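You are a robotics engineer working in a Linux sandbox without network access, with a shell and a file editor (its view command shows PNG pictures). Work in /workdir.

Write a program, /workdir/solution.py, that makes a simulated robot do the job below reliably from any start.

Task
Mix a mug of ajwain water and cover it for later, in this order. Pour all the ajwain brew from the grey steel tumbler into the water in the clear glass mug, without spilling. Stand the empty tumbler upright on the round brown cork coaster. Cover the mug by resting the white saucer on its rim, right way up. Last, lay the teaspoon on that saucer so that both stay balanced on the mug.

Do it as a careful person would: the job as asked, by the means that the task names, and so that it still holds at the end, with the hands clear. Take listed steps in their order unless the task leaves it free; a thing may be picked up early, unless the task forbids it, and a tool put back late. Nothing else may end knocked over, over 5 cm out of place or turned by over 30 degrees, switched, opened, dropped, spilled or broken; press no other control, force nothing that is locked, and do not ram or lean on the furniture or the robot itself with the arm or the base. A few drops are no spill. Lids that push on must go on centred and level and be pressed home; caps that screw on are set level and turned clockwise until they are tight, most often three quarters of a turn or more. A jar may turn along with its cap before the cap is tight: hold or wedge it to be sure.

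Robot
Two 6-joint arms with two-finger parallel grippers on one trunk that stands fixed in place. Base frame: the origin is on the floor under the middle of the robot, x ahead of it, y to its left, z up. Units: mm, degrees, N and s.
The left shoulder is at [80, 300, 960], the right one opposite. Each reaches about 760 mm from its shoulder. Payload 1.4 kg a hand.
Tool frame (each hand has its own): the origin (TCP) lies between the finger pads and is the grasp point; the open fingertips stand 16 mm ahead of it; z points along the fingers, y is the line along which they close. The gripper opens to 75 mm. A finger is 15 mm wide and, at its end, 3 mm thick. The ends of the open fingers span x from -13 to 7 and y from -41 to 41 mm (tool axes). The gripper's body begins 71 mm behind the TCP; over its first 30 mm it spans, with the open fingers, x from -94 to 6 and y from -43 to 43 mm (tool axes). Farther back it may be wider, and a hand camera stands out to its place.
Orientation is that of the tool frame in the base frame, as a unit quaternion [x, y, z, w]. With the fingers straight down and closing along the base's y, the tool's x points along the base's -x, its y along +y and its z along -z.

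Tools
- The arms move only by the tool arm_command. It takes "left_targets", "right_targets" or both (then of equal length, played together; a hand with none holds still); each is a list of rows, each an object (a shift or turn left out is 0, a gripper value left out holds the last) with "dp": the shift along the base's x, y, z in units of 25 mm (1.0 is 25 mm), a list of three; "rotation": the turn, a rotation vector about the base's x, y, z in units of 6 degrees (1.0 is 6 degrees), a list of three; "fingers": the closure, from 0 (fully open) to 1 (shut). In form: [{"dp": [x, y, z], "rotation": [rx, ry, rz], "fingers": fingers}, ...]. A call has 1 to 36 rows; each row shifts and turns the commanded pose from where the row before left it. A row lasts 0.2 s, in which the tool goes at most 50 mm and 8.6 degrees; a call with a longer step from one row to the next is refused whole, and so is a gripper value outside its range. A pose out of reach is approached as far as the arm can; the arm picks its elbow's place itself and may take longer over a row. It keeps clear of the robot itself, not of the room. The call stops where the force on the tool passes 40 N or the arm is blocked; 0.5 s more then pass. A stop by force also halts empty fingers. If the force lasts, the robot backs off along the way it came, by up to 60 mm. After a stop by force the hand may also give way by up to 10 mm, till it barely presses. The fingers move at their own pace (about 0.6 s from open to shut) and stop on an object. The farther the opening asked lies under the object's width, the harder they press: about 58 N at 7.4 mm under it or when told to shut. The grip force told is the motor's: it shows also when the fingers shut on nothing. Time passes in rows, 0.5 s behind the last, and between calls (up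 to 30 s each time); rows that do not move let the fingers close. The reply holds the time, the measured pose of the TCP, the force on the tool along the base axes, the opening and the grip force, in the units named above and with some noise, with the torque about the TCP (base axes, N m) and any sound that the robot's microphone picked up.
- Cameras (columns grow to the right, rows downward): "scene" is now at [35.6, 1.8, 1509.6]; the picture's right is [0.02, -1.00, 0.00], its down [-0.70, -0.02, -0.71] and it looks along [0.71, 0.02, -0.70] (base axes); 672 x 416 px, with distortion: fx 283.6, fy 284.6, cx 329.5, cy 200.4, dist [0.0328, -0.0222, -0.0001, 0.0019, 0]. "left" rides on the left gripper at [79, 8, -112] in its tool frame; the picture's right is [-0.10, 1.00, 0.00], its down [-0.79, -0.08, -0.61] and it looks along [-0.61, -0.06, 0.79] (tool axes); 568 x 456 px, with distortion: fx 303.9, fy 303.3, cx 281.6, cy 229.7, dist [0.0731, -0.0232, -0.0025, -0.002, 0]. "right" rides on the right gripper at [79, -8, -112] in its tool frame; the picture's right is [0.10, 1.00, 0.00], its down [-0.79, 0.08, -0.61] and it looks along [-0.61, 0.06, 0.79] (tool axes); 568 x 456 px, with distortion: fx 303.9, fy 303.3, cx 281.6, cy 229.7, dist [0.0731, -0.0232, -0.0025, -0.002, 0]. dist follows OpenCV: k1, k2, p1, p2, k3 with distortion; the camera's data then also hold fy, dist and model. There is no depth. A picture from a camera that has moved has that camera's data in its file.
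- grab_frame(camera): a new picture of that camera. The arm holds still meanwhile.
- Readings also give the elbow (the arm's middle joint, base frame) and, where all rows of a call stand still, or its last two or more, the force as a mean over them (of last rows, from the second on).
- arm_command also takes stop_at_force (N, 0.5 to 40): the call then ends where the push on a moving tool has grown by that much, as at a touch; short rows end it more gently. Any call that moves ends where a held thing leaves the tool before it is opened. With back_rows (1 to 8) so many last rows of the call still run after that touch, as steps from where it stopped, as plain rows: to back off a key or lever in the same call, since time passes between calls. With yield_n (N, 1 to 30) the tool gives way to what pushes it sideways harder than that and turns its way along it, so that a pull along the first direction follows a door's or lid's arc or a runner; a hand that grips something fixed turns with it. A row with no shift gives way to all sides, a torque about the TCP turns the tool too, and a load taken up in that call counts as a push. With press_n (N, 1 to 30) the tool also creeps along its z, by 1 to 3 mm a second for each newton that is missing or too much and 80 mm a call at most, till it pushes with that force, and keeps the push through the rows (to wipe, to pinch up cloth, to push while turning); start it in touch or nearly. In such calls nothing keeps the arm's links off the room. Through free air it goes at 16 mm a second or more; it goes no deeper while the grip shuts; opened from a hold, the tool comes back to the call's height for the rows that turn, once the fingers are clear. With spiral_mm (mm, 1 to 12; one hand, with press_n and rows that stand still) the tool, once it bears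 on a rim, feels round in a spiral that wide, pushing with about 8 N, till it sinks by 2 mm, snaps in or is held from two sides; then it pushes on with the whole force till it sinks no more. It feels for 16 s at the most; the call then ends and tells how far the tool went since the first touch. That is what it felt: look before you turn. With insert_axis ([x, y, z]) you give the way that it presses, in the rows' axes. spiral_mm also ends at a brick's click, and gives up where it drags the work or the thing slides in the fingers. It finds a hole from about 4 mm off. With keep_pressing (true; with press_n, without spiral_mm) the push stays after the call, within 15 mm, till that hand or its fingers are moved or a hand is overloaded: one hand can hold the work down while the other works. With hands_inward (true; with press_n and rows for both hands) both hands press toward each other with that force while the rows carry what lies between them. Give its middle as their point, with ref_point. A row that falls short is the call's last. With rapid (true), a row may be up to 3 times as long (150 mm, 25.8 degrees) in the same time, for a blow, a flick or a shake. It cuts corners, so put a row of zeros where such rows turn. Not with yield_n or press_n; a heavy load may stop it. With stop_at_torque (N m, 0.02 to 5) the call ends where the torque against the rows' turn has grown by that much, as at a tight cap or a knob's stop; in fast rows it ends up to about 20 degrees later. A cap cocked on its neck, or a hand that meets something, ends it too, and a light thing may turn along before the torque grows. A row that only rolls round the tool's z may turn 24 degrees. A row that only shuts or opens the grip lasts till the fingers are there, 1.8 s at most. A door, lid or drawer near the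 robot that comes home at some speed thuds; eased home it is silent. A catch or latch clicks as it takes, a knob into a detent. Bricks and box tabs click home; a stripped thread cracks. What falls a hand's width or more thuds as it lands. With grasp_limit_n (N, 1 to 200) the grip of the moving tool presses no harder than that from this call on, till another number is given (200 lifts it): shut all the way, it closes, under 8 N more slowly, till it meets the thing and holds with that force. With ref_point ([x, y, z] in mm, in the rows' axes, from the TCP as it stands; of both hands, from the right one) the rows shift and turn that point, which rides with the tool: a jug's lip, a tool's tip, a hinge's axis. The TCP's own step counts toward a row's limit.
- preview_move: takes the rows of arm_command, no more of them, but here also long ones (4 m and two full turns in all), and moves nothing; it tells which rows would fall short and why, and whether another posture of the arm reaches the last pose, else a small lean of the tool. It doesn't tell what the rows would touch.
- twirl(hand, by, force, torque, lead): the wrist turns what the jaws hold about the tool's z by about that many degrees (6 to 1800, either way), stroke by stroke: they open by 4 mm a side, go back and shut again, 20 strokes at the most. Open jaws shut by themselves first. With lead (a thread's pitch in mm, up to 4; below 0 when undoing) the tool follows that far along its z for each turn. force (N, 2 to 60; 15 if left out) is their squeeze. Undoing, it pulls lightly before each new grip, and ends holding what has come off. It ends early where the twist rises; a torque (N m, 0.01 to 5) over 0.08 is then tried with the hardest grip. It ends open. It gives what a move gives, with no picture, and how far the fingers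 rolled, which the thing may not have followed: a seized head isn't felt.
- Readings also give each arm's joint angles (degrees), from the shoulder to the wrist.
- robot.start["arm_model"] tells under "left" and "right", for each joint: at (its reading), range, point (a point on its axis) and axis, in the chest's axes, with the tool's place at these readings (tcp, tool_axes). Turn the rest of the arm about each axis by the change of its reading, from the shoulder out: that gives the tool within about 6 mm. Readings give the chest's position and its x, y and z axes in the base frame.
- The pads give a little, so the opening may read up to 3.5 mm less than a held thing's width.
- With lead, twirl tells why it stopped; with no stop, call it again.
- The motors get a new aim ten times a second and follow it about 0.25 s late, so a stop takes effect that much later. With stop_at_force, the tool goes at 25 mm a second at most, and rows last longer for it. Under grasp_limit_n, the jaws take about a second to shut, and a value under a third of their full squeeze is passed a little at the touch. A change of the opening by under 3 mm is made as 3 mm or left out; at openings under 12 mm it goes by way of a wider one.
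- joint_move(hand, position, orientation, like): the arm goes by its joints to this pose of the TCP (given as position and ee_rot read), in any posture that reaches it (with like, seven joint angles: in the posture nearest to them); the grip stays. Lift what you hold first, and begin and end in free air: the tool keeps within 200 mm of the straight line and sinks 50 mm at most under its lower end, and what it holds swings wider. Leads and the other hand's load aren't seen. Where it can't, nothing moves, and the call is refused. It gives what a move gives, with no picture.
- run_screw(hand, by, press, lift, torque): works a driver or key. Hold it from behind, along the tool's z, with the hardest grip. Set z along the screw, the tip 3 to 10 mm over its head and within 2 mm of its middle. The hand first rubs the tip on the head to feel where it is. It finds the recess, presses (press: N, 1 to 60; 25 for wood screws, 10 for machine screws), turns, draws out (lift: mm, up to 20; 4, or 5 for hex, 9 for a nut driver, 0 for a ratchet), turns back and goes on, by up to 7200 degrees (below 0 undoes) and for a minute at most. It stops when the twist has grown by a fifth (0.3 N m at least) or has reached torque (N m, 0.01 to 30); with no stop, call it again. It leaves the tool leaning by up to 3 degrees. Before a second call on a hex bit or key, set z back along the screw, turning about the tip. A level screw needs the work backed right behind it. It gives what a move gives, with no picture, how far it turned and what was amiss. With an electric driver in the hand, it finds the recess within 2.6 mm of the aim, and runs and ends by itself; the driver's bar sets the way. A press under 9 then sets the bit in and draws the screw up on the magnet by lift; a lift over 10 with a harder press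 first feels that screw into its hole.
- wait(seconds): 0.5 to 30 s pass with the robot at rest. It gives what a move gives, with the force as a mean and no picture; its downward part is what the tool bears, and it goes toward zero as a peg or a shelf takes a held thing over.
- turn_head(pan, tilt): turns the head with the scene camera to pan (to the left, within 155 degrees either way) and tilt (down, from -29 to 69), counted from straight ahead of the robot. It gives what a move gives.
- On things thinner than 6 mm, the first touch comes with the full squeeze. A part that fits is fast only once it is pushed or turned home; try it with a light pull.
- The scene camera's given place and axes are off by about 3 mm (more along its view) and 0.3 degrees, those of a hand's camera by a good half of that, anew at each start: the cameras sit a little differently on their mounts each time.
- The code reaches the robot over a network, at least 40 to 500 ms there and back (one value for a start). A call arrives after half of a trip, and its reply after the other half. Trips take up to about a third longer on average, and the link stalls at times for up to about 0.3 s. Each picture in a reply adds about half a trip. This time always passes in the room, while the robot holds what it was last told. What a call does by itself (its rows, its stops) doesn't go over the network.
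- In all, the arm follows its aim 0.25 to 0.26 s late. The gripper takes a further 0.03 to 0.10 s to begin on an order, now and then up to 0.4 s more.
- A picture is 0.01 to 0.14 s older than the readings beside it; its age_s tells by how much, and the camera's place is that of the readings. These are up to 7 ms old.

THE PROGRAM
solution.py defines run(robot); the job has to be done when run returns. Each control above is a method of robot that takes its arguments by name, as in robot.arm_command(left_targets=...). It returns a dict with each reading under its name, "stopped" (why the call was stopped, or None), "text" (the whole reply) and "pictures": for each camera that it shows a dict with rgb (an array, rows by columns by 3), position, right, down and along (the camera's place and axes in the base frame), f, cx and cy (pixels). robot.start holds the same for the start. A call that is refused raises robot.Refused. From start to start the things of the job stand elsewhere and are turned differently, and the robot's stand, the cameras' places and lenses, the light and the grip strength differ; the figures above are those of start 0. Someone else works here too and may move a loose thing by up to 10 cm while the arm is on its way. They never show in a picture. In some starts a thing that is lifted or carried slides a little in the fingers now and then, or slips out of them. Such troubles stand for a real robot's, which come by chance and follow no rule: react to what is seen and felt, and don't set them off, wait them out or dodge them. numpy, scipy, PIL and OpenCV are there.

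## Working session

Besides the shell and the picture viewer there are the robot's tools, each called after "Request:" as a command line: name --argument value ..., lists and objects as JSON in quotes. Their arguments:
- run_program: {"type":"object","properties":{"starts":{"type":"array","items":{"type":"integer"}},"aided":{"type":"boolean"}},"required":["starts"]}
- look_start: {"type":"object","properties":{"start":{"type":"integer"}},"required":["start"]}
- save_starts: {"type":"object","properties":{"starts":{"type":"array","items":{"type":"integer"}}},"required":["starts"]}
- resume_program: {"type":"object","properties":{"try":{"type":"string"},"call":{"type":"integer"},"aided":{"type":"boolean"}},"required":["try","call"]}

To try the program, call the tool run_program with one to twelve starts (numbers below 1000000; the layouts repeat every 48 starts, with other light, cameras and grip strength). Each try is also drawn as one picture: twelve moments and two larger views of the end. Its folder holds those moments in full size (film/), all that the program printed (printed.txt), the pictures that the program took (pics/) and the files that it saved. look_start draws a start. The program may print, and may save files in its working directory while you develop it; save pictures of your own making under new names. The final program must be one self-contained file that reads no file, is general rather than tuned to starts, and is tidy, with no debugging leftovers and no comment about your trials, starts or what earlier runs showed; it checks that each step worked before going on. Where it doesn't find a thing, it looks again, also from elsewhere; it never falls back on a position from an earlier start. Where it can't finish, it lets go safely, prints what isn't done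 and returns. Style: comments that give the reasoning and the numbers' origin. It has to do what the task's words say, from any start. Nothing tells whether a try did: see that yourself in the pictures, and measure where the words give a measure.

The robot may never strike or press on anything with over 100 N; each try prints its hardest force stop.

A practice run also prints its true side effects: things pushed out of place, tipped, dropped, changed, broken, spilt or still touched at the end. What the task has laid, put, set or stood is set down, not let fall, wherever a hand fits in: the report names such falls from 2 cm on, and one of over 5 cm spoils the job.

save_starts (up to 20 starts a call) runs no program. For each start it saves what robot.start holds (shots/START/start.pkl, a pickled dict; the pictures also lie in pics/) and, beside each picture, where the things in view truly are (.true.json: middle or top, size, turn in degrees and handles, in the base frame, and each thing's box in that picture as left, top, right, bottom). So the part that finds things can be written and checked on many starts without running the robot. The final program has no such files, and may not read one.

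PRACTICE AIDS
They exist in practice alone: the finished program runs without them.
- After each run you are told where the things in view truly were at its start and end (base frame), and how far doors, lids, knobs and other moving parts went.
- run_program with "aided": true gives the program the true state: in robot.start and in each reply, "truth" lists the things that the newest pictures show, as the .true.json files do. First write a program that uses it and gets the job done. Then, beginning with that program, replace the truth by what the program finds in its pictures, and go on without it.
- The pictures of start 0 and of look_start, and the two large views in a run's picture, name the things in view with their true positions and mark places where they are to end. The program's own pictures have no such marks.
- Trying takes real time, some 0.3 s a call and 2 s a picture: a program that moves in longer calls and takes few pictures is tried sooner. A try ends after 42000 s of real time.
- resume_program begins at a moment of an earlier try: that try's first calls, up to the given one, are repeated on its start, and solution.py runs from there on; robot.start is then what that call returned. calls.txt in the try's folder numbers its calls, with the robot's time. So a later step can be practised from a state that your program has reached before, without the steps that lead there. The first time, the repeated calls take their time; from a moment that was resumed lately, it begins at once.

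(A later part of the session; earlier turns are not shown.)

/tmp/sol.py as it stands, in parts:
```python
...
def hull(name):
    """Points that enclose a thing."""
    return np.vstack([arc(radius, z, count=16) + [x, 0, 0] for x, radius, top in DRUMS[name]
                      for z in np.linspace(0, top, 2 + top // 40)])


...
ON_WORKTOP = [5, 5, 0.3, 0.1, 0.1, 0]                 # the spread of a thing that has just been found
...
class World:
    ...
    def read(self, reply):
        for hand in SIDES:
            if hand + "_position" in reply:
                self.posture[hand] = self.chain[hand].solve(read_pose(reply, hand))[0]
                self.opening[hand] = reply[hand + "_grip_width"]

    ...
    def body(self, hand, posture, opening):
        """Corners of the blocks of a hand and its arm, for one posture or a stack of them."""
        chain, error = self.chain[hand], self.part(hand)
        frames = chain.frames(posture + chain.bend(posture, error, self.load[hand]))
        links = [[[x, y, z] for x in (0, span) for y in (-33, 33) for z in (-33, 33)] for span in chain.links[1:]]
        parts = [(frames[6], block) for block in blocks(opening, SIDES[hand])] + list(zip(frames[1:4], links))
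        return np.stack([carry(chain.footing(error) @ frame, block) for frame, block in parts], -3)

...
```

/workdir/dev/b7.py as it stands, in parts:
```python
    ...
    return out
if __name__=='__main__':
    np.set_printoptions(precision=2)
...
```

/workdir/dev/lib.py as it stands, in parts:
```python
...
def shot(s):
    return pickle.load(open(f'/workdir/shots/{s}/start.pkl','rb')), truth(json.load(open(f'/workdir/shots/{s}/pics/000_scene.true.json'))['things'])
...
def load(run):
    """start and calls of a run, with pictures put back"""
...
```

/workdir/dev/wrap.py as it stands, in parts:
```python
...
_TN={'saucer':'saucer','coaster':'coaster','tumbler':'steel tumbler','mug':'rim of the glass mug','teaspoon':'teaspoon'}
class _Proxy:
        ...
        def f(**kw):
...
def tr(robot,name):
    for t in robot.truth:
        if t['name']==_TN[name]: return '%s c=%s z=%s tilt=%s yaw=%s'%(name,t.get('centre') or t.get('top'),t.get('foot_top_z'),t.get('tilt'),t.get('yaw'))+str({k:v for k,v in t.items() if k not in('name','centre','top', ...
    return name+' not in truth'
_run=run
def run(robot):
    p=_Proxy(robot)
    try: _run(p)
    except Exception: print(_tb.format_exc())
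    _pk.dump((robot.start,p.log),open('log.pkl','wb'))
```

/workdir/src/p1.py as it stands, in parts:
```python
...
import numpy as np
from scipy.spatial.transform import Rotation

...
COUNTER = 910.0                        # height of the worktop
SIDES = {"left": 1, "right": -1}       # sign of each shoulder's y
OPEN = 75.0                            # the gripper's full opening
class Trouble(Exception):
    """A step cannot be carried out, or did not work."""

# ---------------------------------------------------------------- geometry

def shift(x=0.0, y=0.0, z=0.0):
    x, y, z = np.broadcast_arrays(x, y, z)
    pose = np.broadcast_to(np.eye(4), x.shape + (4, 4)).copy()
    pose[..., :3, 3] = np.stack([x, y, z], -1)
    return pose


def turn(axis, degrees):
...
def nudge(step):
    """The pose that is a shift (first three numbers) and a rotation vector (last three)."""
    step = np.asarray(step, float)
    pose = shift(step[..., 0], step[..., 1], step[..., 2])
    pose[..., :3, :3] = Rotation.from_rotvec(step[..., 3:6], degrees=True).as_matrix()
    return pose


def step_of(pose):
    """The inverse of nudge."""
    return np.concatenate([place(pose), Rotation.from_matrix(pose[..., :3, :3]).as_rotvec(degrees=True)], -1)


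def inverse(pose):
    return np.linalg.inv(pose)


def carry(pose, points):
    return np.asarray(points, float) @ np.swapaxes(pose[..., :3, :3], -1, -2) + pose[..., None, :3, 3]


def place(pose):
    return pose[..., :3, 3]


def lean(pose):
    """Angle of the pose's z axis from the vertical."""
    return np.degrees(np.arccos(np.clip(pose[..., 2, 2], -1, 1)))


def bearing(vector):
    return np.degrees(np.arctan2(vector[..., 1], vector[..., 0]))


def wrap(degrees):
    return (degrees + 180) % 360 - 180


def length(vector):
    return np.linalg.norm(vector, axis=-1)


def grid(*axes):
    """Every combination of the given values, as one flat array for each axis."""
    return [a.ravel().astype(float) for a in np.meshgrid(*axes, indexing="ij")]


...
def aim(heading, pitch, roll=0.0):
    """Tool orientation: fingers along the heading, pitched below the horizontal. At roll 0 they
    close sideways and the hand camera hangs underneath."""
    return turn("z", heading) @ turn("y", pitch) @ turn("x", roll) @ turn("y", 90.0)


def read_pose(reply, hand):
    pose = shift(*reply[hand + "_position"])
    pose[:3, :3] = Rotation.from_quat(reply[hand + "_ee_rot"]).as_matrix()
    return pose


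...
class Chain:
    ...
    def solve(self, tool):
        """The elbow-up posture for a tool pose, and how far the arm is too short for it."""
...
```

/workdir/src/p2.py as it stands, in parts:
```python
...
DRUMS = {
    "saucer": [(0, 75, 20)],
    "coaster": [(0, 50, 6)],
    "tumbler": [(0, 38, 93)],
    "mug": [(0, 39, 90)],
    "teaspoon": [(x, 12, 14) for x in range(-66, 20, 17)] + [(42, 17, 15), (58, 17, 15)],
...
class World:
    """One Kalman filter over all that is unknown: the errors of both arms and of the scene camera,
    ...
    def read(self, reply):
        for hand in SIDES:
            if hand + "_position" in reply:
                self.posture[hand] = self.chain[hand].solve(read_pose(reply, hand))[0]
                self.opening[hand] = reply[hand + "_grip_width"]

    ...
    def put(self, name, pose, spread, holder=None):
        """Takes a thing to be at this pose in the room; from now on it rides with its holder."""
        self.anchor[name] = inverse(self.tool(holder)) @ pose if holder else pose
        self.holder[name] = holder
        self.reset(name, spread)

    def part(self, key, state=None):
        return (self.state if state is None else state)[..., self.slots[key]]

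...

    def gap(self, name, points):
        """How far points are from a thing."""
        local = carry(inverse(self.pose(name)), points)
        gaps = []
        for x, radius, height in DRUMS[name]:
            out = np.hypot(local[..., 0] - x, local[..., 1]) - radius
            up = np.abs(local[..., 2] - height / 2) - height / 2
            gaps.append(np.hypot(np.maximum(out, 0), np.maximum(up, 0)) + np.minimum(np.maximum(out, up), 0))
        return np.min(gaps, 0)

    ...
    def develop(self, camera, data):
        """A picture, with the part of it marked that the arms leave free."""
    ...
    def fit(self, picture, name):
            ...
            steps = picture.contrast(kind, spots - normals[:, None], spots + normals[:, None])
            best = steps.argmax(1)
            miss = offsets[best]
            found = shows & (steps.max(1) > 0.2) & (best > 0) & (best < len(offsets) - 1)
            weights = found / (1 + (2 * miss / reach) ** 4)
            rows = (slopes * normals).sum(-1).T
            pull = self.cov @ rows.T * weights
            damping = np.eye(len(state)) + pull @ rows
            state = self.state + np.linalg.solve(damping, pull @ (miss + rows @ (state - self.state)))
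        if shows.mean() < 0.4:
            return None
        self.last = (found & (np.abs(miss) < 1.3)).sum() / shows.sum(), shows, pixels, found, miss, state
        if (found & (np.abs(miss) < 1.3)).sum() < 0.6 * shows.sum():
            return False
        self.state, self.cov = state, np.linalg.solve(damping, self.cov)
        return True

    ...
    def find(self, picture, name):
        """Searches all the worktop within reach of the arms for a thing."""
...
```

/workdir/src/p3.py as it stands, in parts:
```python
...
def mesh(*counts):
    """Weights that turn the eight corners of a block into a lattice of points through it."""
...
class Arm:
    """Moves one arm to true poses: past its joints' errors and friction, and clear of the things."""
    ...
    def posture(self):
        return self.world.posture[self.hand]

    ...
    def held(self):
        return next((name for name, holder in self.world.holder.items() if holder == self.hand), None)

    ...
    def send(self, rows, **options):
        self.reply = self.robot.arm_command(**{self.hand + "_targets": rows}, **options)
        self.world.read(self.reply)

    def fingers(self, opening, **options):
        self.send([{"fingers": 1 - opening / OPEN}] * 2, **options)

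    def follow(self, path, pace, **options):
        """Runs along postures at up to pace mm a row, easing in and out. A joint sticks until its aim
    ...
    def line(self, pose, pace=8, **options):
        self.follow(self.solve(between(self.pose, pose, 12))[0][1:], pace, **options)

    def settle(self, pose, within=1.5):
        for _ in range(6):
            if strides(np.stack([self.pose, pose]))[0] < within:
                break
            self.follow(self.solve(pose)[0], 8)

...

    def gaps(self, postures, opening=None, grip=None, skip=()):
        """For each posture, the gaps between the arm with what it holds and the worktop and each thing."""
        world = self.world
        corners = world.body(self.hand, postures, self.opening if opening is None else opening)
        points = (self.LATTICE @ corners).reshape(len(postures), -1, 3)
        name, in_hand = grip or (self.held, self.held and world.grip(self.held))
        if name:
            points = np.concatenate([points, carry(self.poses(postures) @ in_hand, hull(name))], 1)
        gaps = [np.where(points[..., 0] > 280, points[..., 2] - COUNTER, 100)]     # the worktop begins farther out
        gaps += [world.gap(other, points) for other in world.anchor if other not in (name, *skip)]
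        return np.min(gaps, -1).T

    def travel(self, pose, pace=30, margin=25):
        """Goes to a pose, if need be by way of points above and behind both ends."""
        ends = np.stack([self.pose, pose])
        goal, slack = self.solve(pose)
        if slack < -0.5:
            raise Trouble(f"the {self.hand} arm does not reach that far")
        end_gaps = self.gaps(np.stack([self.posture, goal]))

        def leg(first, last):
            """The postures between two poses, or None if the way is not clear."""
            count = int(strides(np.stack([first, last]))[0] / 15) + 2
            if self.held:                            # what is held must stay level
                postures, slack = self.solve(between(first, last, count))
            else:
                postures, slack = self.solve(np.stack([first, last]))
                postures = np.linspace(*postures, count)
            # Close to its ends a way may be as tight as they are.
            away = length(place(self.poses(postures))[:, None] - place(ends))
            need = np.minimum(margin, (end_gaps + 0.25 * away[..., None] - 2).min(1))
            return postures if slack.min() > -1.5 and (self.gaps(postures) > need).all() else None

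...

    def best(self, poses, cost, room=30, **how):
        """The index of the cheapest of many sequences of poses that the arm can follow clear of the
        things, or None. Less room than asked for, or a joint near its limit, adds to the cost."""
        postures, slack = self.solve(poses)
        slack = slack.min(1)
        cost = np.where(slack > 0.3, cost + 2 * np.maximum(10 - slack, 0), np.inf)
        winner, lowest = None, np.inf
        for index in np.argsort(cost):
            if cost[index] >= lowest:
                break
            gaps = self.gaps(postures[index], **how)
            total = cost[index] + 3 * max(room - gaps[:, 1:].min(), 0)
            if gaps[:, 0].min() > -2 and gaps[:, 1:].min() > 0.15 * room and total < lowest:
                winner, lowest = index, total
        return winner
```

```bash
cd /workdir; python - <<'E'
s=open('src/p2.py').read()
s=s.replace('''            state = self.state + np.linalg.solve(damping, pull @ (miss + rows @ (state - self.state)))
        if shows.mean() < 0.4:
            return None
''','''            miss_before = miss + rows @ (state - self.state)
            state = self.state + np.linalg.solve(damping, pull @ miss_before)
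        if shows.mean() < 0.4:
            return None
        moved = rows @ (state - self.state)
        surprise = (weights * moved) @ (miss_before - moved)     # the correction in spreads, squared
''')
s=s.replace("shows, pixels, found, miss, state\n","surprise\n")
s=s.replace("if (found & (np.abs(miss) < 1.3)).sum() < 0.6 * shows.sum():","if (found & (np.abs(miss) < 1.3)).sum() < 0.65 * shows.sum() or surprise > 40:")
s=s.replace('''    def gap(self, name, points):
        """How far points are from a thing."""''','''    def gap(self, name, points, drums=None):
        """How far points are from a thing."""''').replace("for x, radius, height in DRUMS[name]:\n            out","for x, radius, height in drums or DRUMS[name]:\n            out")
open('src/p2.py','w').write(s)
s=open('src/p3.py').read()
s=s.replace('''        return np.min(gaps, -1).T
''','''        if "mug" in world.anchor:                    # its handle, wherever it points
            gaps.append(world.gap("mug", points, [(0, 62, 78)]))
        return np.min(gaps, -1).T
''')
s=s.replace('''        """The index of the cheapest of many sequences of poses that the arm can follow clear of the
        things, or None. Less''','''        """The cheapest of many sequences of poses that the arm can follow clear of the things: its
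        cost (infinite if there is none) and index. Less''').replace("        return winner\n","        return lowest, winner\n")
s=s.replace('''        self.world.read(self.reply)
''','''        self.world.read(self.reply)
        if self.held and self.opening < LEAST_WIDTH[self.held]:
            raise Slipped(f"the {self.held} slipped out of the fingers")
''')
open('src/p3.py','w').write(s)
s=open('src/p1.py').read()
s=s.replace('''# ---------------------------------------------------------------- geometry''','''class Slipped(Trouble):
    """The hand has lost what it held."""


# ---------------------------------------------------------------- geometry''')
open('src/p1.py','w').write(s)
E
cat > src/p4.py <<'E'


# ---------------------------------------------------------------- how things are held and moved

WEIGHT = {"tumbler": 1.4, "saucer": 1.6, "teaspoon": 0.2}
EMPTY_TUMBLER = 0.7
SQUEEZE = {"tumbler": 30, "saucer": 50, "teaspoon": 40}
JAWS = {"tumbler": OPEN, "saucer": 22, "teaspoon": 30}       # opening on the way in
LEAST_WIDTH = {"tumbler": 50, "saucer": 0.8, "teaspoon": 1.5}
MOST_WIDTH = {"tumbler": 72, "saucer": 10, "teaspoon": 14}
# From where the fingers come in and to where they withdraw, in the tool frame.
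STAND_OFF = {"tumbler": shift(14, 0, -61), "saucer": shift(0, 0, -45), "teaspoon": shift(-30, 0, -35)}
IN_HAND = {"tumbler": [2, 2, 2, 2, 2, 0], "saucer": [3, 3, 2, 4, 5, 0], "teaspoon": [0] * 6}
RELAY = 60                                                   # the cost of setting a thing down for a new grip


def grips(name):
    """Ways to hold a thing: the tool's poses in the thing's frame, and how poor each is."""
    if name == "tumbler":
        # From the side, with its axis 10 mm beyond the TCP so that the fingers pass behind the lip. A
        # flatter hand reaches farther, but must grip higher to keep its camera off the worktop.
        return shift([-10, -11, -13], 0, [46, 61, 68]) @ aim(0, np.array([25.0, 18, 14])), np.array([0, 15, 40])
    if name == "saucer":
        # By the rim, along its slope, the lower fingertip just over the worktop.
        return shift(-73, 0, 20) @ aim(0, 28, np.array([90.0, -90])), np.zeros(2)
    # By the edges of the handle, from behind or from over the bowl, the fingertips on the worktop.
    x, heading, pitch = grid([-50, -30, -10, 8], [0, 180], [39, 50, 70])
    tips = 16 * np.sin(np.radians(pitch)) + 7 * np.cos(np.radians(pitch))
    return shift(x, 0, tips) @ aim(heading, pitch), np.abs(x + 5) / 4 + np.abs(pitch - 50) / 5


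def at(pose):
    """The upright pose at the same place."""
    return shift(*place(pose))


TILTS = np.array([0.0, 25, 45, 60, 75, 90, 106])


def pouring(tilt, height):
    """The tumbler's pose over the mug, as it tips toward x about its lip. The lip sinks and comes in
    as the wall below it swings clear; it stays short of the middle, as the stream runs forward."""
    inward = np.interp(tilt, [0, 45, 75], [-50, -20, -12])
    over = np.interp(tilt, [0, 25, 45, 60, 75], [100, 75, 28, 8, 0])
    return shift(inward, 0, 90 + height + over) @ turn("y", tilt) @ shift(-37, 0, -93)


class Job:
    def __init__(self, robot):
        self.robot, self.world = robot, World(robot.start)
        self.arms = {hand: Arm(robot, self.world, hand) for hand in SIDES}
        self.calibrated = set()
        self.picture = None

    # ------------------------------------------------------------ looking

    def look(self, camera):
        """Takes a picture and follows every known thing in it; tells which were seen."""
        world = self.world
        self.picture = world.develop(camera, self.robot.grab_frame(camera=camera)["pictures"][camera])
        return {name: world.check(self.picture, name) for name in DRUMS if name in world.anchor}

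    def sees(self, camera, name):
        return self.look(camera).get(name) or self.world.find(self.picture, name)

    def park(self, arm):
        side = SIDES[arm.hand]
        if not arm.held:
            arm.travel(shift(220, 480 * side, 1050) @ aim(48 * side, 75))

    def locate(self, name, arm=None):
        """Makes sure where a thing is now. Tells whether it still is where it was thought to be."""
        before = self.world.anchor.get(name) is not None and self.world.pose(name)
        if not any(self.sees(camera, name) for camera in ([arm.hand] if arm else []) + ["scene"]):
            raise Trouble(f"cannot find the {name}")
        return before is not False and length(place(before) - place(self.world.pose(name))) < 8

    def view(self, arm, name, pitch=50, roll=0, distance=130):
        """Points the fingers, and so the hand camera, at a thing from some way off."""
        target = at(self.world.pose(name)) @ shift(0, 0, DRUMS[name][0][2])
        swing, steeper, less, farther = grid([-30, -15, 0, 15, 30], [-25, -15, -8, 0, 10, 20], [0, 0.25, 0.5],
                                             [0, 40, 80, 130, 200, 280])
        poses = target @ aim(arm.heading(target) + swing, pitch + steeper, roll * (1 - less))
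        poses = poses @ shift(0, 0, -distance - farther)
        cost = np.abs(swing) / 2 + np.abs(steeper) + 60 * less + farther / 5
        index = arm.best(poses[:, None], np.where(place(poses)[:, 2] > COUNTER + 70, cost, np.inf), room=60)[1]
        if index is not None:
            arm.travel(poses[index])
            return self.look(arm.hand)

    def calibrate(self, arm):
        """Some views of the things in different postures tell the arm's errors."""
        if arm.hand not in self.calibrated:
            self.calibrated.add(arm.hand)
            near = sorted(("saucer", "coaster", "tumbler", "mug"),
                          key=lambda name: length(place(self.world.pose(name)) - arm.chain.base))
            for name, pitch, roll in zip(near[::-1], (35, 45, 45, 60), (0, 70, -70, 0)):
                self.view(arm, name, pitch, roll)

    # ------------------------------------------------------------ planning

    def plan_pick(self, arm, name, grip):
        """The cost of taking a thing with this grip, and the best tool pose for it."""
        pose = self.world.pose(name)
        swing = np.arange(-90.0, 91, 5) * (name != "teaspoon")
        tools = (pose if name == "teaspoon" else at(pose) @ turn("z", arm.heading(pose) + swing)) @ grip
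        tools = tools.reshape(-1, 4, 4)
        cost, index = arm.best(np.stack([tools @ STAND_OFF[name], tools], 1), np.abs(swing[:len(tools)]) / 6,
                               opening=JAWS[name], skip=[name])
        return cost, index is not None and tools[index]

    def plan_goal(self, arm, name, grip, goals):
        """The cost of the best of the goals with this grip, and that goal. Each is a sequence of the
        thing's poses."""
        poses, costs, how = goals(arm)
        cost, index = arm.best(poses @ grip, costs, grip=(name, inverse(grip)), **how)
        return cost, index

    def over_mug(self, arm):
        mug = at(self.world.pose("mug"))
        swing, spin, sense, height = grid(np.arange(-60, 61, 10), [50, 60, 70, 80, 90, 100], [1, -1], [16, 24, 34, 46])
        toward = arm.heading(mug) + swing - sense * spin
        poses = (mug @ turn("z", toward))[:, None] @ pouring(TILTS, height[:, None]) @ turn("z", sense * spin)[:, None]
        # Tipping away from the robot keeps the tumbler off what stands behind the mug.
        cost = height - 16 + np.abs(swing) / 6 + np.abs(spin - 80) / 3 + 25 * np.maximum(-np.cos(np.radians(toward)), 0)
        self.pours = toward, height, sense * spin
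        return poses, cost, dict(room=12, opening=66)

    def on_coaster(self, arm):
        coaster = at(self.world.pose("coaster"))
        swing, short = grid(np.arange(-60, 61, 6), [0, 4, 8, 12, 16, 20, 24])
        down = coaster @ turn("z", arm.heading(coaster)) @ shift(-short, 0, 6) @ turn("z", swing)
        cost = np.abs(swing) / 6 + short * (2 + short / 4)
        return np.stack([down @ shift(-60, 0, 15), down], 1), cost, dict(room=20, opening=OPEN, skip=["coaster"])

    def on_mug(self, arm):
        mug = at(self.world.pose("mug"))
        swing = np.arange(-90.0, 91, 5)
        down = mug @ turn("z", arm.heading(mug) + swing) @ shift(0, 0, 89)
        return np.stack([down @ shift(-10, 0, 25), down], 1), np.abs(swing) / 6, dict(room=6, opening=10, skip=["mug"])

    def on_saucer(self, arm):
        saucer = at(self.world.pose("saucer"))
        yaw, short, tip = grid(np.arange(0, 360, 10), [0, 8, 16, 24], [-8, -4, 0, 5, 10, 15])
        down = saucer @ turn("z", arm.heading(saucer)) @ shift(-short) @ turn("z", yaw) @ shift(-8) @ turn("y", tip)
        # Down until the handle's end or the bowl's underside meets the dish.
        feet = carry(down, [[-72, 0, 1], [-45, 0, 4], [48, 0, 0], [66, 0, 5]]) - place(saucer)
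        dish = np.interp(length(feet[..., :2]), [30, 75, 76], [5, 19, -50])
        drop = feet[..., 2] - dish
        down = shift(0, 0, 1 - drop.min(1)) @ down
        cost = short * 1.5 + np.abs(tip - 5) * 1.5
        return np.stack([shift(0, 0, 22) @ down, down], 1), cost, dict(room=10, opening=20, skip=["saucer", "mug"])

    def aside(self, name):
        """Goals for setting a thing down where both arms reach it."""
        def goals(arm):
            x, y, yaw = grid([500, 530, 560], np.arange(-120, 121, 30), np.arange(0, 360, 15))
            down = shift(x, y, COUNTER) @ turn("z", yaw)
            cost = (x - 500) / 6 + np.abs(y) / 10 + np.abs(wrap(yaw)) * (0.6 if name == "teaspoon" else 0.05)
            return np.stack([shift(0, 0, 25) @ down, down], 1), cost, dict(room=50, opening=JAWS[name])
        return goals

    def choose(self, name, goals, later=None):
        """The arm and grip with which a thing is best taken to one of the goals, and their cost."""
        options = []
        for arm in self.arms.values():
            for grip, poor in zip(*grips(name)):
                pick = self.plan_pick(arm, name, grip)[0]
                if np.isfinite(pick):
                    cost = poor + pick + self.plan_goal(arm, name, grip, goals)[0]
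                    if later:
                        cost += min(self.plan_goal(arm, name, grip, later)[0], RELAY)
                    options.append((cost, arm, grip))
        return min(options, key=lambda option: option[0], default=(np.inf, None, None))

    # ------------------------------------------------------------ handling

    def pick(self, arm, name, grip):
        """Takes a thing. Gives up, with the hand clear, if it has been moved or the grip fails."""
        world = self.world
        for other in self.arms.values():
            if other is not arm:
                self.park(other)
        self.calibrate(arm)
        arm.fingers(JAWS[name])
        self.view(arm, name, 60 if name == "teaspoon" else 45, bearing(grip[2, :2] * [-1, 1]) * (name == "saucer") * -0.6)
        if not self.locate(name, arm):
            return False
        cost, tool = self.plan_pick(arm, name, grip)
        if tool is False:
            return False
        relative = inverse(world.pose(name)) @ tool
        arm.travel(tool @ STAND_OFF[name])
        if not self.locate(name, arm):
            return False
        tool = (world.pose(name) @ relative)
        arm.settle(tool @ STAND_OFF[name], 4)
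        arm.line(tool)
        arm.settle(tool, 2)
        self.note("in", name, arm, tool)
        arm.fingers(0, grasp_limit_n=SQUEEZE[name])
        self.note("shut", name, arm, tool)
        if not LEAST_WIDTH[name] < arm.opening < MOST_WIDTH[name]:
            self.let_go(arm, name)
            return False
        world.put(name, arm.pose @ inverse(grip), IN_HAND[name], arm.hand)
        world.load[arm.hand] = self.weight[name]
        up = shift(0, 0, 30) @ arm.pose
        arm.line(up)
        self.note("lifted", name, arm, up)
        self.check_grip(arm)
        return True

    def check_grip(self, arm):
        """Looks how the held thing sits in the fingers now."""
        name = arm.held
        self.world.put(name, self.world.pose(name), IN_HAND[name], arm.hand)
        return self.look(arm.hand)[name]

    def let_go(self, arm, name):
        arm.fingers(JAWS[name])
        arm.line(arm.pose @ STAND_OFF[name])

    def fetch(self, name, goals, later=None):
        """Gets a thing into a hand that can take it to the goals, if need be by way of the other hand."""
        for _ in range(6):
            cost, arm, grip = self.choose(name, goals, later)
            ideal = min(poor + self.plan_goal(other, name, hold, goals)[0]
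                        for other in self.arms.values() for hold, poor in zip(*grips(name)))
            print("fetch", name, cost, ideal, arm and arm.hand)
            if cost < ideal + RELAY + (RELAY if later else 0):
                if self.pick(arm, name, grip):
                    return arm
            else:
                cost, arm, grip = self.choose(name, self.aside(name))
                if not np.isfinite(cost + ideal):
                    raise Trouble(f"neither arm can take the {name} to its place")
                if self.pick(arm, name, grip):
                    self.set_down(arm, self.aside(name))
        raise Trouble(f"could not get hold of the {name}")

    def held_plan(self, arm, goals):
        grip = inverse(self.world.grip(arm.held))
        cost, index = self.plan_goal(arm, arm.held, grip, goals)
        if index is None:
            raise Trouble(f"the {arm.held} cannot be taken to its place")
        return index

    def set_down(self, arm, goals, base=None):
        """Sets the held thing down at the best of the goals and withdraws."""
        world, name = self.world, arm.held
        for _ in range(4):
            index = self.held_plan(arm, goals)
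            over = goals(arm)[0][index][0]
            arm.travel(over @ inverse(world.grip(name)), 20)
            self.check_grip(arm)
            if base is None or self.look(arm.hand)[base] is not False or self.locate(base):
                break
        down = goals(arm)[0][index][1]
        tool = down @ inverse(world.grip(name))
        arm.line(shift(0, 0, 8) @ tool)
        arm.settle(shift(0, 0, 8) @ tool, 2)
        self.note("over", name, arm, shift(0, 0, 8) @ tool)
        arm.line(shift(0, 0, -2) @ tool, 4)
        self.note("down", name, arm, tool)
        world.load[arm.hand] = 0.0
        arm.follow(arm.posture, 4)
        self.note("rest", name, arm, tool)
        world.put(name, down, [4, 4, 1, 1, 1, 0])
        self.let_go(arm, name)
        self.note("left", name, arm, tool @ STAND_OFF[name])

    # ------------------------------------------------------------ the steps

    def pour(self):
        world = self.world
        arm = self.fetch("tumbler", self.over_mug, self.on_coaster)
        for _ in range(4):
            index = self.held_plan(arm, self.over_mug)
            toward, height, spin = (values[index] for values in self.pours)
            print("pour", toward, height, spin)

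            def tools(tilts):
                return (at(world.pose("mug")) @ turn("z", toward) @ pouring(tilts, height) @ turn("z", spin)
                        @ inverse(world.grip("tumbler")))

            arm.travel(tools(0.0), 20)
            self.check_grip(arm)
            if self.locate("mug"):
                break
        arm.follow(arm.solve(tools(np.linspace(0, 40, 9)))[0], 14)
        arm.settle(tools(40.0), 3)
        self.note("tilt 40", "tumbler", arm, tools(40.0))
        for first, last in ((40, 62), (62, 84), (84, TILTS[-1])):
            world.load[arm.hand] = np.interp(last, [60, 95], [WEIGHT["tumbler"], EMPTY_TUMBLER])
            arm.follow(arm.solve(tools(np.linspace(first, last, 9)))[0], 5)
            self.note("tilt %d" % last, "tumbler", arm, tools(float(last)))
        self.robot.wait(seconds=3)
        self.weight["tumbler"] = EMPTY_TUMBLER
        arm.follow(arm.solve(tools(np.linspace(TILTS[-1], 0, 22)))[0], 16)
        self.check_grip(arm)

    def stand_tumbler(self):
        arm = self.arms[self.world.holder["tumbler"]]
        here = self.plan_goal(arm, "tumbler", inverse(self.world.grip("tumbler")), self.on_coaster)[0]
        ideal = min(poor + self.plan_goal(other, "tumbler", hold, self.on_coaster)[0]
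                    for other in self.arms.values() for hold, poor in zip(*grips("tumbler")))
        print("stand", here, ideal)
        if here > ideal + RELAY:
            self.set_down(arm, self.aside("tumbler"))
            arm = self.fetch("tumbler", self.on_coaster)
        self.set_down(arm, self.on_coaster, "coaster")

    def cover_mug(self):
        self.set_down(self.fetch("saucer", self.on_mug), self.on_mug, "mug")

    def lay_spoon(self):
        self.set_down(self.fetch("teaspoon", self.on_saucer), self.on_saucer, "saucer")

    def note(self, *_):
        pass


def run(robot):
    job = Job(robot)
    job.weight = dict(WEIGHT)
    for arm in job.arms.values():
        if place(arm.pose)[2] < 1000:
            arm.line(shift(0, 0, 1030 - place(arm.pose)[2]) @ arm.pose, 25)
        job.park(arm)
    robot.turn_head(pan=0, tilt=48)
    for name in DRUMS:
        job.locate(name)
    job.pour()
    job.stand_tumbler()
    job.cover_mug()
    job.lay_spoon()
    for arm in job.arms.values():
        job.park(arm)
    print(job.look("scene"))
E
cat > dev/wrap2.py <<'E'
def _note(self, what, name, arm, tool):
    r=self.robot
    if r.truth: r.grab_frame(camera=arm.hand)
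    e=step_of(arm.pose@inverse(tool)); e[:3]=place(arm.pose)-place(tool)
    P=self.world.pose(name); c=place(P@shift(0,0,DRUMS[name][0][2]/2))
    lead=arm.chain.solve(arm.command)[0]-arm.posture-arm.bearing
    print('%4d %-7s %s err %s w %.1f lead %s | est %s %.0f | %s'%(r.clock,what,arm.hand[0],e,arm.opening,lead,c,lean(P),tr(r,name) if r.truth else ''))
Job.note=_note
_look=Job.look
def _look2(self,camera):
    w=self.world; q={}; chk=w.check
    def check(p,n):
        w.last=None; r=chk(p,n)
        if r is not None: q[n]='%s%s%s'%(n[:3],'+' if r else '-',('%.2f/%.0f'%w.last) if w.last else '')
        return r
    w.check=check; out=_look(self,camera); del w.check
    o='     look %-5s %s'%(camera,' '.join(q.values()))
    for n in w.anchor:
        if w.holder[n]==camera and out[n]: o+=' grip %s'%step_of(inverse(w.grip(n)))[:3]+' %s'%w.part(n)
    last=self.__dict__.setdefault('_t',{})
    for t in self.robot.truth:
        c=np.array(t.get('centre') or t['top'])
        if t['name'] in last and length(c-last[t['name']])>2 and not any(w.holder.get(n) and _TN[n]==t['name'] for n in _TN): o+=' MOVED %s %s'%(t['name'],c-last[t['name']])
        last[t['name']]=c
    print(o); return out
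Job.look=_look2
E
cat > dev/mk.sh <<'E'
cd /workdir; cat src/p1.py src/p2.py src/p3.py src/p4.py dev/wrap.py dev/wrap2.py > solution.py; python -c "import ast;ast.parse(open('solution.py').read())"
E
sh dev/mk.sh
```

```text
(no output)
```

Request:
run_program --starts '[0]' --aided true

```text
start 0: the program ran to its end; ended at 81 s after 36 calls; force stops 0; side effects: steel tumbler is still touched; picture: runs/010_start0/film.png
truly, at the start (base frame, mm): steel tumbler middle [496.0, 105.0, 957.0], turned -104.0 degrees; glass mug middle [638.0, -82.0, 955.0], turned 169.0 degrees; coaster middle [643.0, 210.0, 913.0], turned -127.0 degrees; saucer middle [598.0, -252.0, 920.0], turned -147.0 degrees; rim of the glass mug top [653.0, -85.0, 1000.0], turned -23.0 degrees; teaspoon middle [401.0, -230.0, 918.0], turned 153.0 degrees; kitchen scale tare button middle [628.0, 409.0, 929.0], slid to -0.0 (shut 0.0, open 2.0)
truly, at the end (base frame, mm): steel tumbler middle [590.0, -149.0, 1082.0], turned -113.0 degrees; glass mug middle [638.0, -82.0, 955.0], turned 169.0 degrees; coaster middle [643.0, 210.0, 913.0], turned -127.0 degrees; saucer middle [598.0, -252.0, 920.0], turned -147.0 degrees; teaspoon middle [401.0, -230.0, 918.0], turned 153.0 degrees; kettle switch middle [843.0, 2.0, 948.0], turned to 0.0 degrees (shut 0.0, open 14.0); kettle lid middle [935.0, 35.0, 1105.0], turned to -0.0 degrees (shut 0.0, open 82.0); kettle middle [931.0, 8.0, 1014.0], turned -98.0 degrees; grinder dial middle [802.0, 181.0, 982.0], turned to 0.0 degrees (shut 0.0, open 144.0); jar lid middle [860.0, -428.0, 995.0], turned -102.0 degrees; ajwain jar middle [860.0, -428.0, 955.0], turned -102.0 degrees; seed bowl middle [918.0, -342.0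, 929.0], turned -90.0 degrees; kettle base middle [936.0, 39.0, 921.0], turned -98.0 degrees
truly, parts that move: kitchen scale tare button slides from 0 (shut) to 2 (open) mm: -0 at the start, -0 to -0 on the way, -0 at the end; grinder dial turns from 0 (shut) to 144 (open) degrees: 0 at the start, 0 to 0 on the way, 0 at the end; kettle switch turns from 0 (shut) to 14 (open) degrees: 0 at the start, 0 to 0 on the way, 0 at the end; top drawer slides from 0 (shut) to 475 (open) mm: 0 at the start, 0 to 0 on the way, 0 at the end; kettle lid turns from 0 (shut) to 82 (open) degrees: -0 at the start, -0 to -0 on the way, -0 at the end
     look scene 
     look scene sau+1.00/0
     look scene sau+1.00/0 coa+1.00/0
     look scene sau+1.00/0 coa+1.00/0 tum+0.99/2
     look scene sau+1.00/0 coa+1.00/0 tum+0.99/2 mug+0.98/1
fetch tumbler 28.1521391692892 11.333333333333334 left
     look left  sau+1.00/1
     look left  sau+1.00/3 mug+0.77/5
     look left  coa+0.94/5
     look left  sau+1.00/1 coa+0.97/5 tum+1.00/3 mug+0.86/1
     look left  sau+1.00/2 coa+0.93/2 tum+1.00/3 mug+0.87/0
     look left  sau+1.00/1 coa+0.92/1 tum+1.00/1 mug+0.86/0
     look left  sau+0.96/4 coa+0.74/2 tum+0.75/2 mug-0.35/5
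  66 in      l err [-0.  -1.7  0.3 -0.2 -0.4  0.1] w 75.0 lead [ 0.   0.6 -1.   0.2 -0.1 -0.1] | est [491.  110.3 956.6] 0 | tumbler c=[496.0, 105.0, 957.0] z=[910.0, 1003.0] tilt=0 yaw=-104.0
  69 shut    l err [ 0.5 -2.   1.4 -0.3 -0.3  0.2] w 64.4 lead [ 0.1  0.6 -0.6 -0.3 -0.1 -0. ] | est [491.  110.3 956.6] 0 | tumbler c=[498.0, 103.0, 958.0] z=[909.0, 1006.0] tilt=3 yaw=-103.0
  72 lifted  l err [ 1.8  0.3  1.6 -0.3 -0.2  0.1] w 64.4 lead [ 0.1 -0.8 -0.5  0.8 -0.2  0.3] | est [493.2 108.7 988.9] 1 | tumbler c=[499.0, 102.0, 989.0] z=[940.0, 1037.0] tilt=3 yaw=-103.0
     look left  sau+1.00/1 tum+0.92/3 mug-0.15/0 grip [-13.2   0.1  60.2] [-0.7  0.2  0.2  0.3  2.7  0. ]
pour 47.32934468071909 24.0 -80.0
     look left  tum+0.77/0 grip [-12.7   0.5  60.3] [-0.2 -0.5 -0.  -0.1 -0.3  0. ]
     look scene sau+1.00/0 coa+1.00/0 tea+
Traceback (most recent call last):
  File "solution.py", line 1134, in run
    try: _run(p)
         ~~~~^^^
  File "solution.py", line 1099, in run
    job.pour()
    ~~~~~~~~^^
  File "solution.py", line 1054, in pour
    if self.locate("mug"):
       ~~~~~~~~~~~^^^^^^^
  File "solution.py", line 840, in locate
    raise Trouble(f"cannot find the {name}")
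<run_path>.Trouble: cannot find the mug
```

```bash
cd /workdir; python - <<'E'
s=open('src/p1.py').read()
s=s.replace("from scipy.spatial.transform","from scipy.spatial import KDTree\nfrom scipy.spatial.transform")
open('src/p1.py','w').write(s)
s=open('src/p3.py').read()
a=s.index("    def gaps("); b=s.index("    def travel(")
s=s[:a]+'''    def other_arm(self):
        """Points that fill the other arm and what it holds, ready for asking distances."""
        world, hand = self.world, "right" if self.hand == "left" else "left"
        points = [(mesh(6, 4, 4) @ world.body(hand, world.posture[hand], world.opening[hand])).reshape(-1, 3)]
        points += [carry(world.pose(name), hull(name)) for name in world.anchor if world.holder[name] == hand]
        return KDTree(np.vstack(points))

    def gaps(self, postures, other_arm, opening=None, grip=None, skip=()):
        """For each posture, how far the arm with what it holds is from the worktop (first) and from
        each thing, the mug's handle and the other arm."""
        world = self.world
        corners = world.body(self.hand, postures, self.opening if opening is None else opening)
        points = (self.LATTICE @ corners).reshape(len(postures), -1, 3)
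        name, in_hand = grip or (self.held, self.held and world.grip(self.held))
        if name:
            points = np.concatenate([points, carry(self.poses(postures) @ in_hand, hull(name))], 1)
        gaps = [np.where(points[..., 0] > 280, points[..., 2] - COUNTER, 100)]     # the worktop begins farther out
        gaps += [world.gap(other, points) for other in world.anchor if other not in (name, *skip)]
        if "mug" in world.anchor:                    # its handle, wherever it points
            gaps.append(world.gap("mug", points, [(0, 62, 78)]))
        gaps.append(other_arm.query(points[:, ::5], distance_upper_bound=150)[0] - 50)
        return np.stack([gap.min(1) for gap in gaps], 1)

'''+s[b:]
s=s.replace("        end_gaps = self.gaps(np.stack([self.posture, goal]))\n","        other_arm = self.other_arm()\n        end_gaps = self.gaps(np.stack([self.posture, goal]), other_arm)\n")
s=s.replace("(self.gaps(postures) > need)","(self.gaps(postures, other_arm) > need)")
s=s.replace("def best(self, poses, cost, room=30, **how):","def best(self, poses, cost, room=30, extra=None, **how):")
s=s.replace("        winner, lowest = None, np.inf\n","        winner, lowest, other_arm = None, np.inf, self.other_arm()\n")
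s=s.replace("gaps = self.gaps(postures[index], **how)\n            total = cost[index] + 3 * max(room - gaps[:, 1:].min(), 0)","gaps = self.gaps(postures[index], other_arm, **how)\n            total = cost[index] + 3 * max(room - gaps[:, 1:].min(), 0) + (extra(poses[index]) if extra else 0)")
open('src/p3.py','w').write(s)
s=open('src/p4.py').read()
a=s.index("    def locate("); b=s.index("    def calibrate(")
s=s[:a]+'''    def locate(self, name, arm=None):
        """Makes sure where a thing is now. Tells whether it still is where it was thought to be."""
        before = name in self.world.anchor and self.world.pose(name)
        if not any(self.sees(camera, name) for camera in ([arm.hand] if arm else []) + ["scene"]):
            helper = next(other for other in self.arms.values() if other is not arm and not other.held)
            self.calibrate(helper)
            found = self.view(helper, name, 40, distance=220) and self.sees(helper.hand, name)
            self.park(helper)
            if not found:
                raise Trouble(f"cannot find the {name}")
        return before is not False and length(place(before) - place(self.world.pose(name))) < 8

    def view(self, arm, name, pitch, roll=0, distance=130):
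        """Points the fingers, and so the hand camera, at a thing from some way off, if there is room."""
        world = self.world
        target = at(world.pose(name)) @ shift(0, 0, DRUMS[name][0][2])
        swing, steeper, less, farther = grid([-45, -30, -15, 0, 15, 30, 45], [-25, -15, -8, 0, 10, 20],
                                             [0, 0.5] if roll else [0], [0, 40, 80, 130, 200, 280])
        poses = target @ aim(arm.heading(target) + swing, pitch + steeper, roll * (1 - less))
        poses = poses @ shift(0, 0, -distance - farther)
        cost = np.abs(swing) / 2 + np.abs(steeper) + 60 * less + farther / 5
        cost[place(poses)[:, 2] < COUNTER + 70] = np.inf
        points, other_arm = carry(world.pose(name), hull(name)[::3]), arm.other_arm()

        def hidden(pose):
            sight = np.linspace(points, place(pose[0] @ world.seat[arm.hand]), 20)[1:]
            blocked = other_arm.query(sight, distance_upper_bound=30)[0] < 20
            for other in set(world.anchor) - {name}:
                blocked |= world.gap(other, sight) < -2
            return 200 * blocked.any(0).mean()

        index = arm.best(poses[:, None], cost, room=60, extra=hidden)[1]
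        if index is not None:
            arm.travel(poses[index])
        return index is not None

'''+s[b:]
s=s.replace("                self.view(arm, name, pitch, roll)\n","                if self.view(arm, name, pitch, roll):\n                    self.look(arm.hand)\n")
s=s.replace("+ 25 * np.maximum(-np.cos(np.radians(toward)), 0)\n","+ 25 * np.maximum(-np.cos(np.radians(toward)), 0)\n        cost += 12 * (sense == SIDES[arm.hand])        # from its own side the arm hides less\n")
s=s.replace('if self.locate("mug"):','if self.locate("mug", arm):').replace("if base is None or self.look(arm.hand)[base] is not False or self.locate(base):","if base is None or self.locate(base, arm):")
open('src/p4.py','w').write(s)
s=open('dev/wrap.py').read()
s=s.replace("_run=run\n","_run=run\n_out=open('dev.txt','w'); _print=print\ndef print(*a): _print(*a,file=_out,flush=True)\n")
s=s.replace("except Exception: print(_tb.format_exc())","except Exception: print(_tb.format_exc()); _print(_tb.format_exc()[-200:])")
open('dev/wrap.py','w').write(s)
E
cat > dev/sim.py <<'E'
"""offline: perfect arms, no pictures; exercises the planning on the saved layouts"""
import lib; from lib import *
import traceback
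class Fake:
    class Refused(Exception): pass
    def __init__(s,start): s.start=start; s.cmd={h:read_pose(start,h) for h in SIDES}; s.w={h:75. for h in SIDES}; s.rows=0; s.calls=0; s.want=None
    def rep(s):
        r={'stopped':None}
        for h in SIDES: r[h+'_position']=place(s.cmd[h]); r[h+'_ee_rot']=Rotation.from_matrix(s.cmd[h][:3,:3]).as_quat(); r[h+'_grip_width']=s.w[h]
        return r
    def arm_command(s,left_targets=None,right_targets=None,**k):
        h='left' if left_targets else 'right'; rows=left_targets or right_targets; assert len(rows)<=36,len(rows); s.calls+=1; s.rows+=len(rows)
        for row in rows:
            dp=25*np.array(row.get('dp',[0,0,0])); ro=6*np.array(row.get('rotation',[0,0,0])); assert length(dp)<50 and length(ro)<8.6,(dp,ro)
            p=place(s.cmd[h])+dp; s.cmd[h]=nudge(np.r_[0,0,0,ro])@s.cmd[h]; s.cmd[h][:3,3]=p
            if 'fingers' in row: s.w[h]=75*(1-row['fingers']) or {'tumbler':64.5,'saucer':3,'teaspoon':6}[s.want]
        return s.rep()
    def wait(s,**k): return s.rep()
    def turn_head(s,**k): return s.rep()
Arm.STICTION=Arm.STICTION*0; Arm.SOFTNESS=Arm.SOFTNESS*0
def go(seed,jitter=0):
    d,T=shot(seed); f=Fake(d); out=[]; rng=np.random.default_rng(seed)
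    def look(self,camera):
        return {n:True for n in DRUMS}
    init=Job.__init__
    def sees(self,camera,name):
        if name not in self.world.anchor: self.world.put(name,T[name],ON_WORKTOP)
        return True
    Job.look=look; Job.sees=sees
    def pick(self,arm,name,grip):
        f.want=name; g=np.argmin(abs(grips(name)[0]-grip).sum((1,2))); out.append('%s:%s%d'%(name[:3],arm.hand[0].upper(),g)); return _pick(self,arm,name,grip)
    Job.pick=pick
    lib.print=lambda *a: out.append('(%s)'%' '.join('%.0f'%x if isinstance(x,float) else str(x) for x in a if not isinstance(x,(str,dict))))
    t=time.time()
    try: run(f)
    except Exception as e: out.append('FAIL '+repr(e)+' @'+'>'.join(fr.name for fr in traceback.extract_tb(e.__traceback__)[2:]))
    print(seed,'%.0fs'%(time.time()-t),f.calls,f.rows//5,' '.join(out),flush=True)
_pick=Job.pick
if __name__=='__main__':
    for s in eval(sys.argv[1]): go(s)
E
(python dev/sim.py "range(0,48,2)" > /tmp/a.txt 2>&1 & python dev/sim.py "range(1,48,2)" > /tmp/b.txt 2>&1; wait); sort -n /tmp/a.txt /tmp/b.txt | cut -c1-230
```

```text
0 10s 65 186 (48 11) tum:L2 (47 24 -80) (0 0) (2 0) sau:L1 (15 15) tea:R21 ()
1 11s 44 121 (17 11) tum:R0 (-50 24 70) (5 5) (0 0) sau:R0 (inf 3 None) FAIL Trouble('neither arm can take the teaspoon to its place') @lay_spoon>fetch
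2 10s 58 155 (11 11) tum:L0 (46 24 -70) (0 0) (0 0) sau:L1 (11 5) tea:L12 ()
3 12s 63 178 (18 18) tum:L0 (55 34 -80) (0 0) (0 0) sau:L1 (33 20) tea:R0 ()
4 8s 55 145 (20 11) tum:L0 (40 34 -80) (0 0) (0 0) sau:L0 (25 14) tea:L0 FAIL Trouble('no free way for the left arm') @park>travel
5 6s 27 90 (11 11) tum:L0 (40 24 -70) (0 0) (62 0) FAIL Trouble('neither arm can take the saucer to its place') @cover_mug>fetch
6 6s 59 149 (59 11) tum:R2 (-70 24 80) (10 50) (0 0) sau:R0 (12 12) tea:R15 ()
7 7s 55 144 (12 11) tum:R0 (-55 24 70) (1 1) (4 0) sau:R0 (16 13) tea:R6 ()
8 8s 64 185 (11 11) tum:L0 (31 24 -70) (0 0) (2 0) sau:R0 (41 1) tea:R4 ()
9 8s 67 188 (18 11) tum:L0 (47 34 -80) (0 0) (0 0) sau:R0 (8 3) tea:R6 ()
10 10s 62 173 (11 11) tum:L0 (32 24 -70) (0 0) (0 0) sau:R0 (1 1) tea:R16 FAIL Trouble('no free way for the right arm') @park>travel
11 8s 56 150 (11 11) tum:L0 (41 24 -70) (0 0) (2 0) sau:L0 (8 5) tea:L6 FAIL Trouble('no free way for the left arm') @park>travel
12 14s 63 182 (12 11) tum:L0 (39 24 -70) (1 1) (2 0) sau:R0 (3 3) tea:R15 ()
13 8s 58 153 (27 23) tum:R1 (-60 24 80) (1 16) (0 0) sau:R0 (78 27) tea:R15 ()
14 17s 108 216 (71 11) tum:R0 (-53 24 70) (inf 102) (198 15) tum:R0 (198 15) tum:R0 (198 15) tum:R0 (198 15) tum:R0 (198 15) tum:R0 (198 15) tum:R0 FAIL Trouble('could not get hold of the tumbler') @stand_tumbler>fetch
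15 10s 64 182 (11 11) tum:L0 (38 24 -70) (0 0) (2 0) sau:R0 (3 3) tea:R22 ()
16 11s 63 175 (11 11) tum:L0 (29 24 -70) (0 0) (0 0) sau:R0 (13 1) tea:R0 ()
17 11s 62 175 (11 11) tum:L0 (33 24 -70) (0 0) (1 0) sau:R0 (5 1) tea:R21 ()
18 7s 64 186 (23 15) tum:L1 (51 24 -80) (0 0) (2 0) sau:L1 (20 20) tea:R21 ()
19 5s 62 161 (57 44) tum:L2 (54 16 -80) (0 0) (0 0) sau:L0 (45 45) tea:L0 ()
20 8s 65 186 (23 11) tum:L1 (44 24 -80) (0 0) (0 0) sau:R0 (3 3) tea:R15 ()
21 9s 58 156 (11 11) tum:L0 (53 24 -70) (0 0) (1 0) sau:L0 (8 3) tea:L6 ()
22 5s 4 10 (inf inf) FAIL Trouble('neither arm can take the tumbler to its place') @pour>fetch
23 10s 81 220 (23 11) tum:L1 (40 24 -80) (0 0) (1 0) sau:R0 (81 1) tea:L21 (23 1) tea:L21 ()
24 0s 1 2 FAIL Trouble('no free way for the left arm') @park>travel
25 4s 23 76 (71 11) tum:R0 (-54 24 70) (inf inf) FAIL Trouble('the tumbler cannot be taken to its place') @stand_tumbler>set_down>held_plan
26 7s 63 181 (13 11) tum:L0 (41 24 -70) (0 0) (0 0) sau:R0 (16 13) tea:R6 ()
27 8s 63 177 (11 11) tum:L0 (39 24 -70) (0 0) (0 0) sau:R0 (8 3) tea:R6 ()
28 5s 44 130 (11 11) tum:L0 (39 24 -70) (0 0) (0 0) sau:L0 (inf 5 None) FAIL Trouble('neither arm can take the teaspoon to its place') @lay_spoon>fetch
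29 8s 63 179 (11 11) tum:L0 (32 24 -70) (0 0) (7 0) sau:R1 (1 1) tea:R16 ()
30 3s 21 73 (71 11) tum:L0 (48 24 -70) (inf inf) FAIL Trouble('the tumbler cannot be taken to its place') @stand_tumbler>set_down>held_plan
31 11s 105 211 (76 11) tum:R0 (-57 24 70) (inf 0) (116 0) tum:R0 (116 0) tum:R0 (116 0) tum:R0 (116 0) tum:R0 (116 0) tum:R0 (116 0) tum:R0 FAIL Trouble('could not get hold of the tumbler') @stand_tumbler>fetch
32 12s 127 283 (23 23) tum:L1 (52 24 -80) (0 0) (2 0) sau:R0 (inf 20) tea:R3 (inf 20) tea:R3 (inf 20) tea:R3 (inf 20) tea:R3 (inf 20) tea:R3 (inf 20) tea:R3 FAIL Trouble('could not get hold of the teaspoon') @lay_spoon>fetch
33 5s 57 154 (27 27) tum:L1 (49 24 -80) (0 0) (1 0) sau:L1 (59 33) tea:L21 ()
34 6s 50 133 (71 11) tum:L0 (42 24 -70) (inf 220) (220 220) tum:L2 (21 0) sau:L1 FAIL Trouble('no free way for the left arm') @cover_mug>set_down>travel
35 6s 62 173 (23 23) tum:L1 (57 24 -80) (0 0) (0 0) sau:R0 (inf 27) tea:R14 (40 27) tea:R0 FAIL Trouble('no free way for the right arm') @lay_spoon>fetch>pick>pick>view>travel
36 8s 63 181 (24 11) tum:L0 (39 24 -70) (13 13) (0 0) sau:R0 (5 5) tea:R21 ()
37 6s 35 106 (26 11) tum:L1 (47 24 -80) (3 18) (70 0) sau:L1 FAIL Trouble('no free way for the left arm') @cover_mug>fetch>set_down>travel
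38 7s 61 175 (11 11) tum:L0 (33 24 -70) (0 0) (3 0) sau:R0 (1 1) tea:R16 FAIL Trouble('no free way for the right arm') @park>travel
39 8s 63 179 (11 11) tum:L0 (36 24 -70) (0 0) (0 0) sau:R0 (3 3) tea:R22 ()
40 5s 35 98 (71 11) tum:L0 (42 24 -70) (inf 111) (111 111) tum:L2 FAIL Trouble('no free way for the left arm') @stand_tumbler>set_down>travel
41 7s 61 171 (11 11) tum:L0 (37 24 -70) (0 0) (0 0) sau:R0 (8 3) tea:R6 FAIL Trouble('no free way for the right arm') @park>travel
42 8s 63 180 (11 11) tum:L0 (38 24 -70) (0 0) (0 0) sau:R0 (3 3) tea:R12 ()
43 14s 52 157 (13 11) tum:L0 (32 24 -70) (2 2) (inf 0) sau:R0 (3 0) sau:R0 FAIL Trouble('no free way for the right arm') @cover_mug>set_down>travel
44 8s 59 157 (14 11) tum:R0 (-55 24 70) (3 0) (0 0) sau:R0 (3 3) tea:R15 ()
45 9s 29 92 (23 11) tum:L1 (56 24 -80) (0 15) (68 0) FAIL Trouble('neither arm can take the saucer to its place') @cover_mug>fetch
46 11s 56 144 (55 11) tum:R1 (-60 24 80) (33 48) (0 0) sau:R0 (1 1) tea:R13 ()
47 8s 64 183 (54 23) tum:L2 (53 16 -80) (0 0) (0 0) sau:R0 (33 33) tea:R0 ()
```

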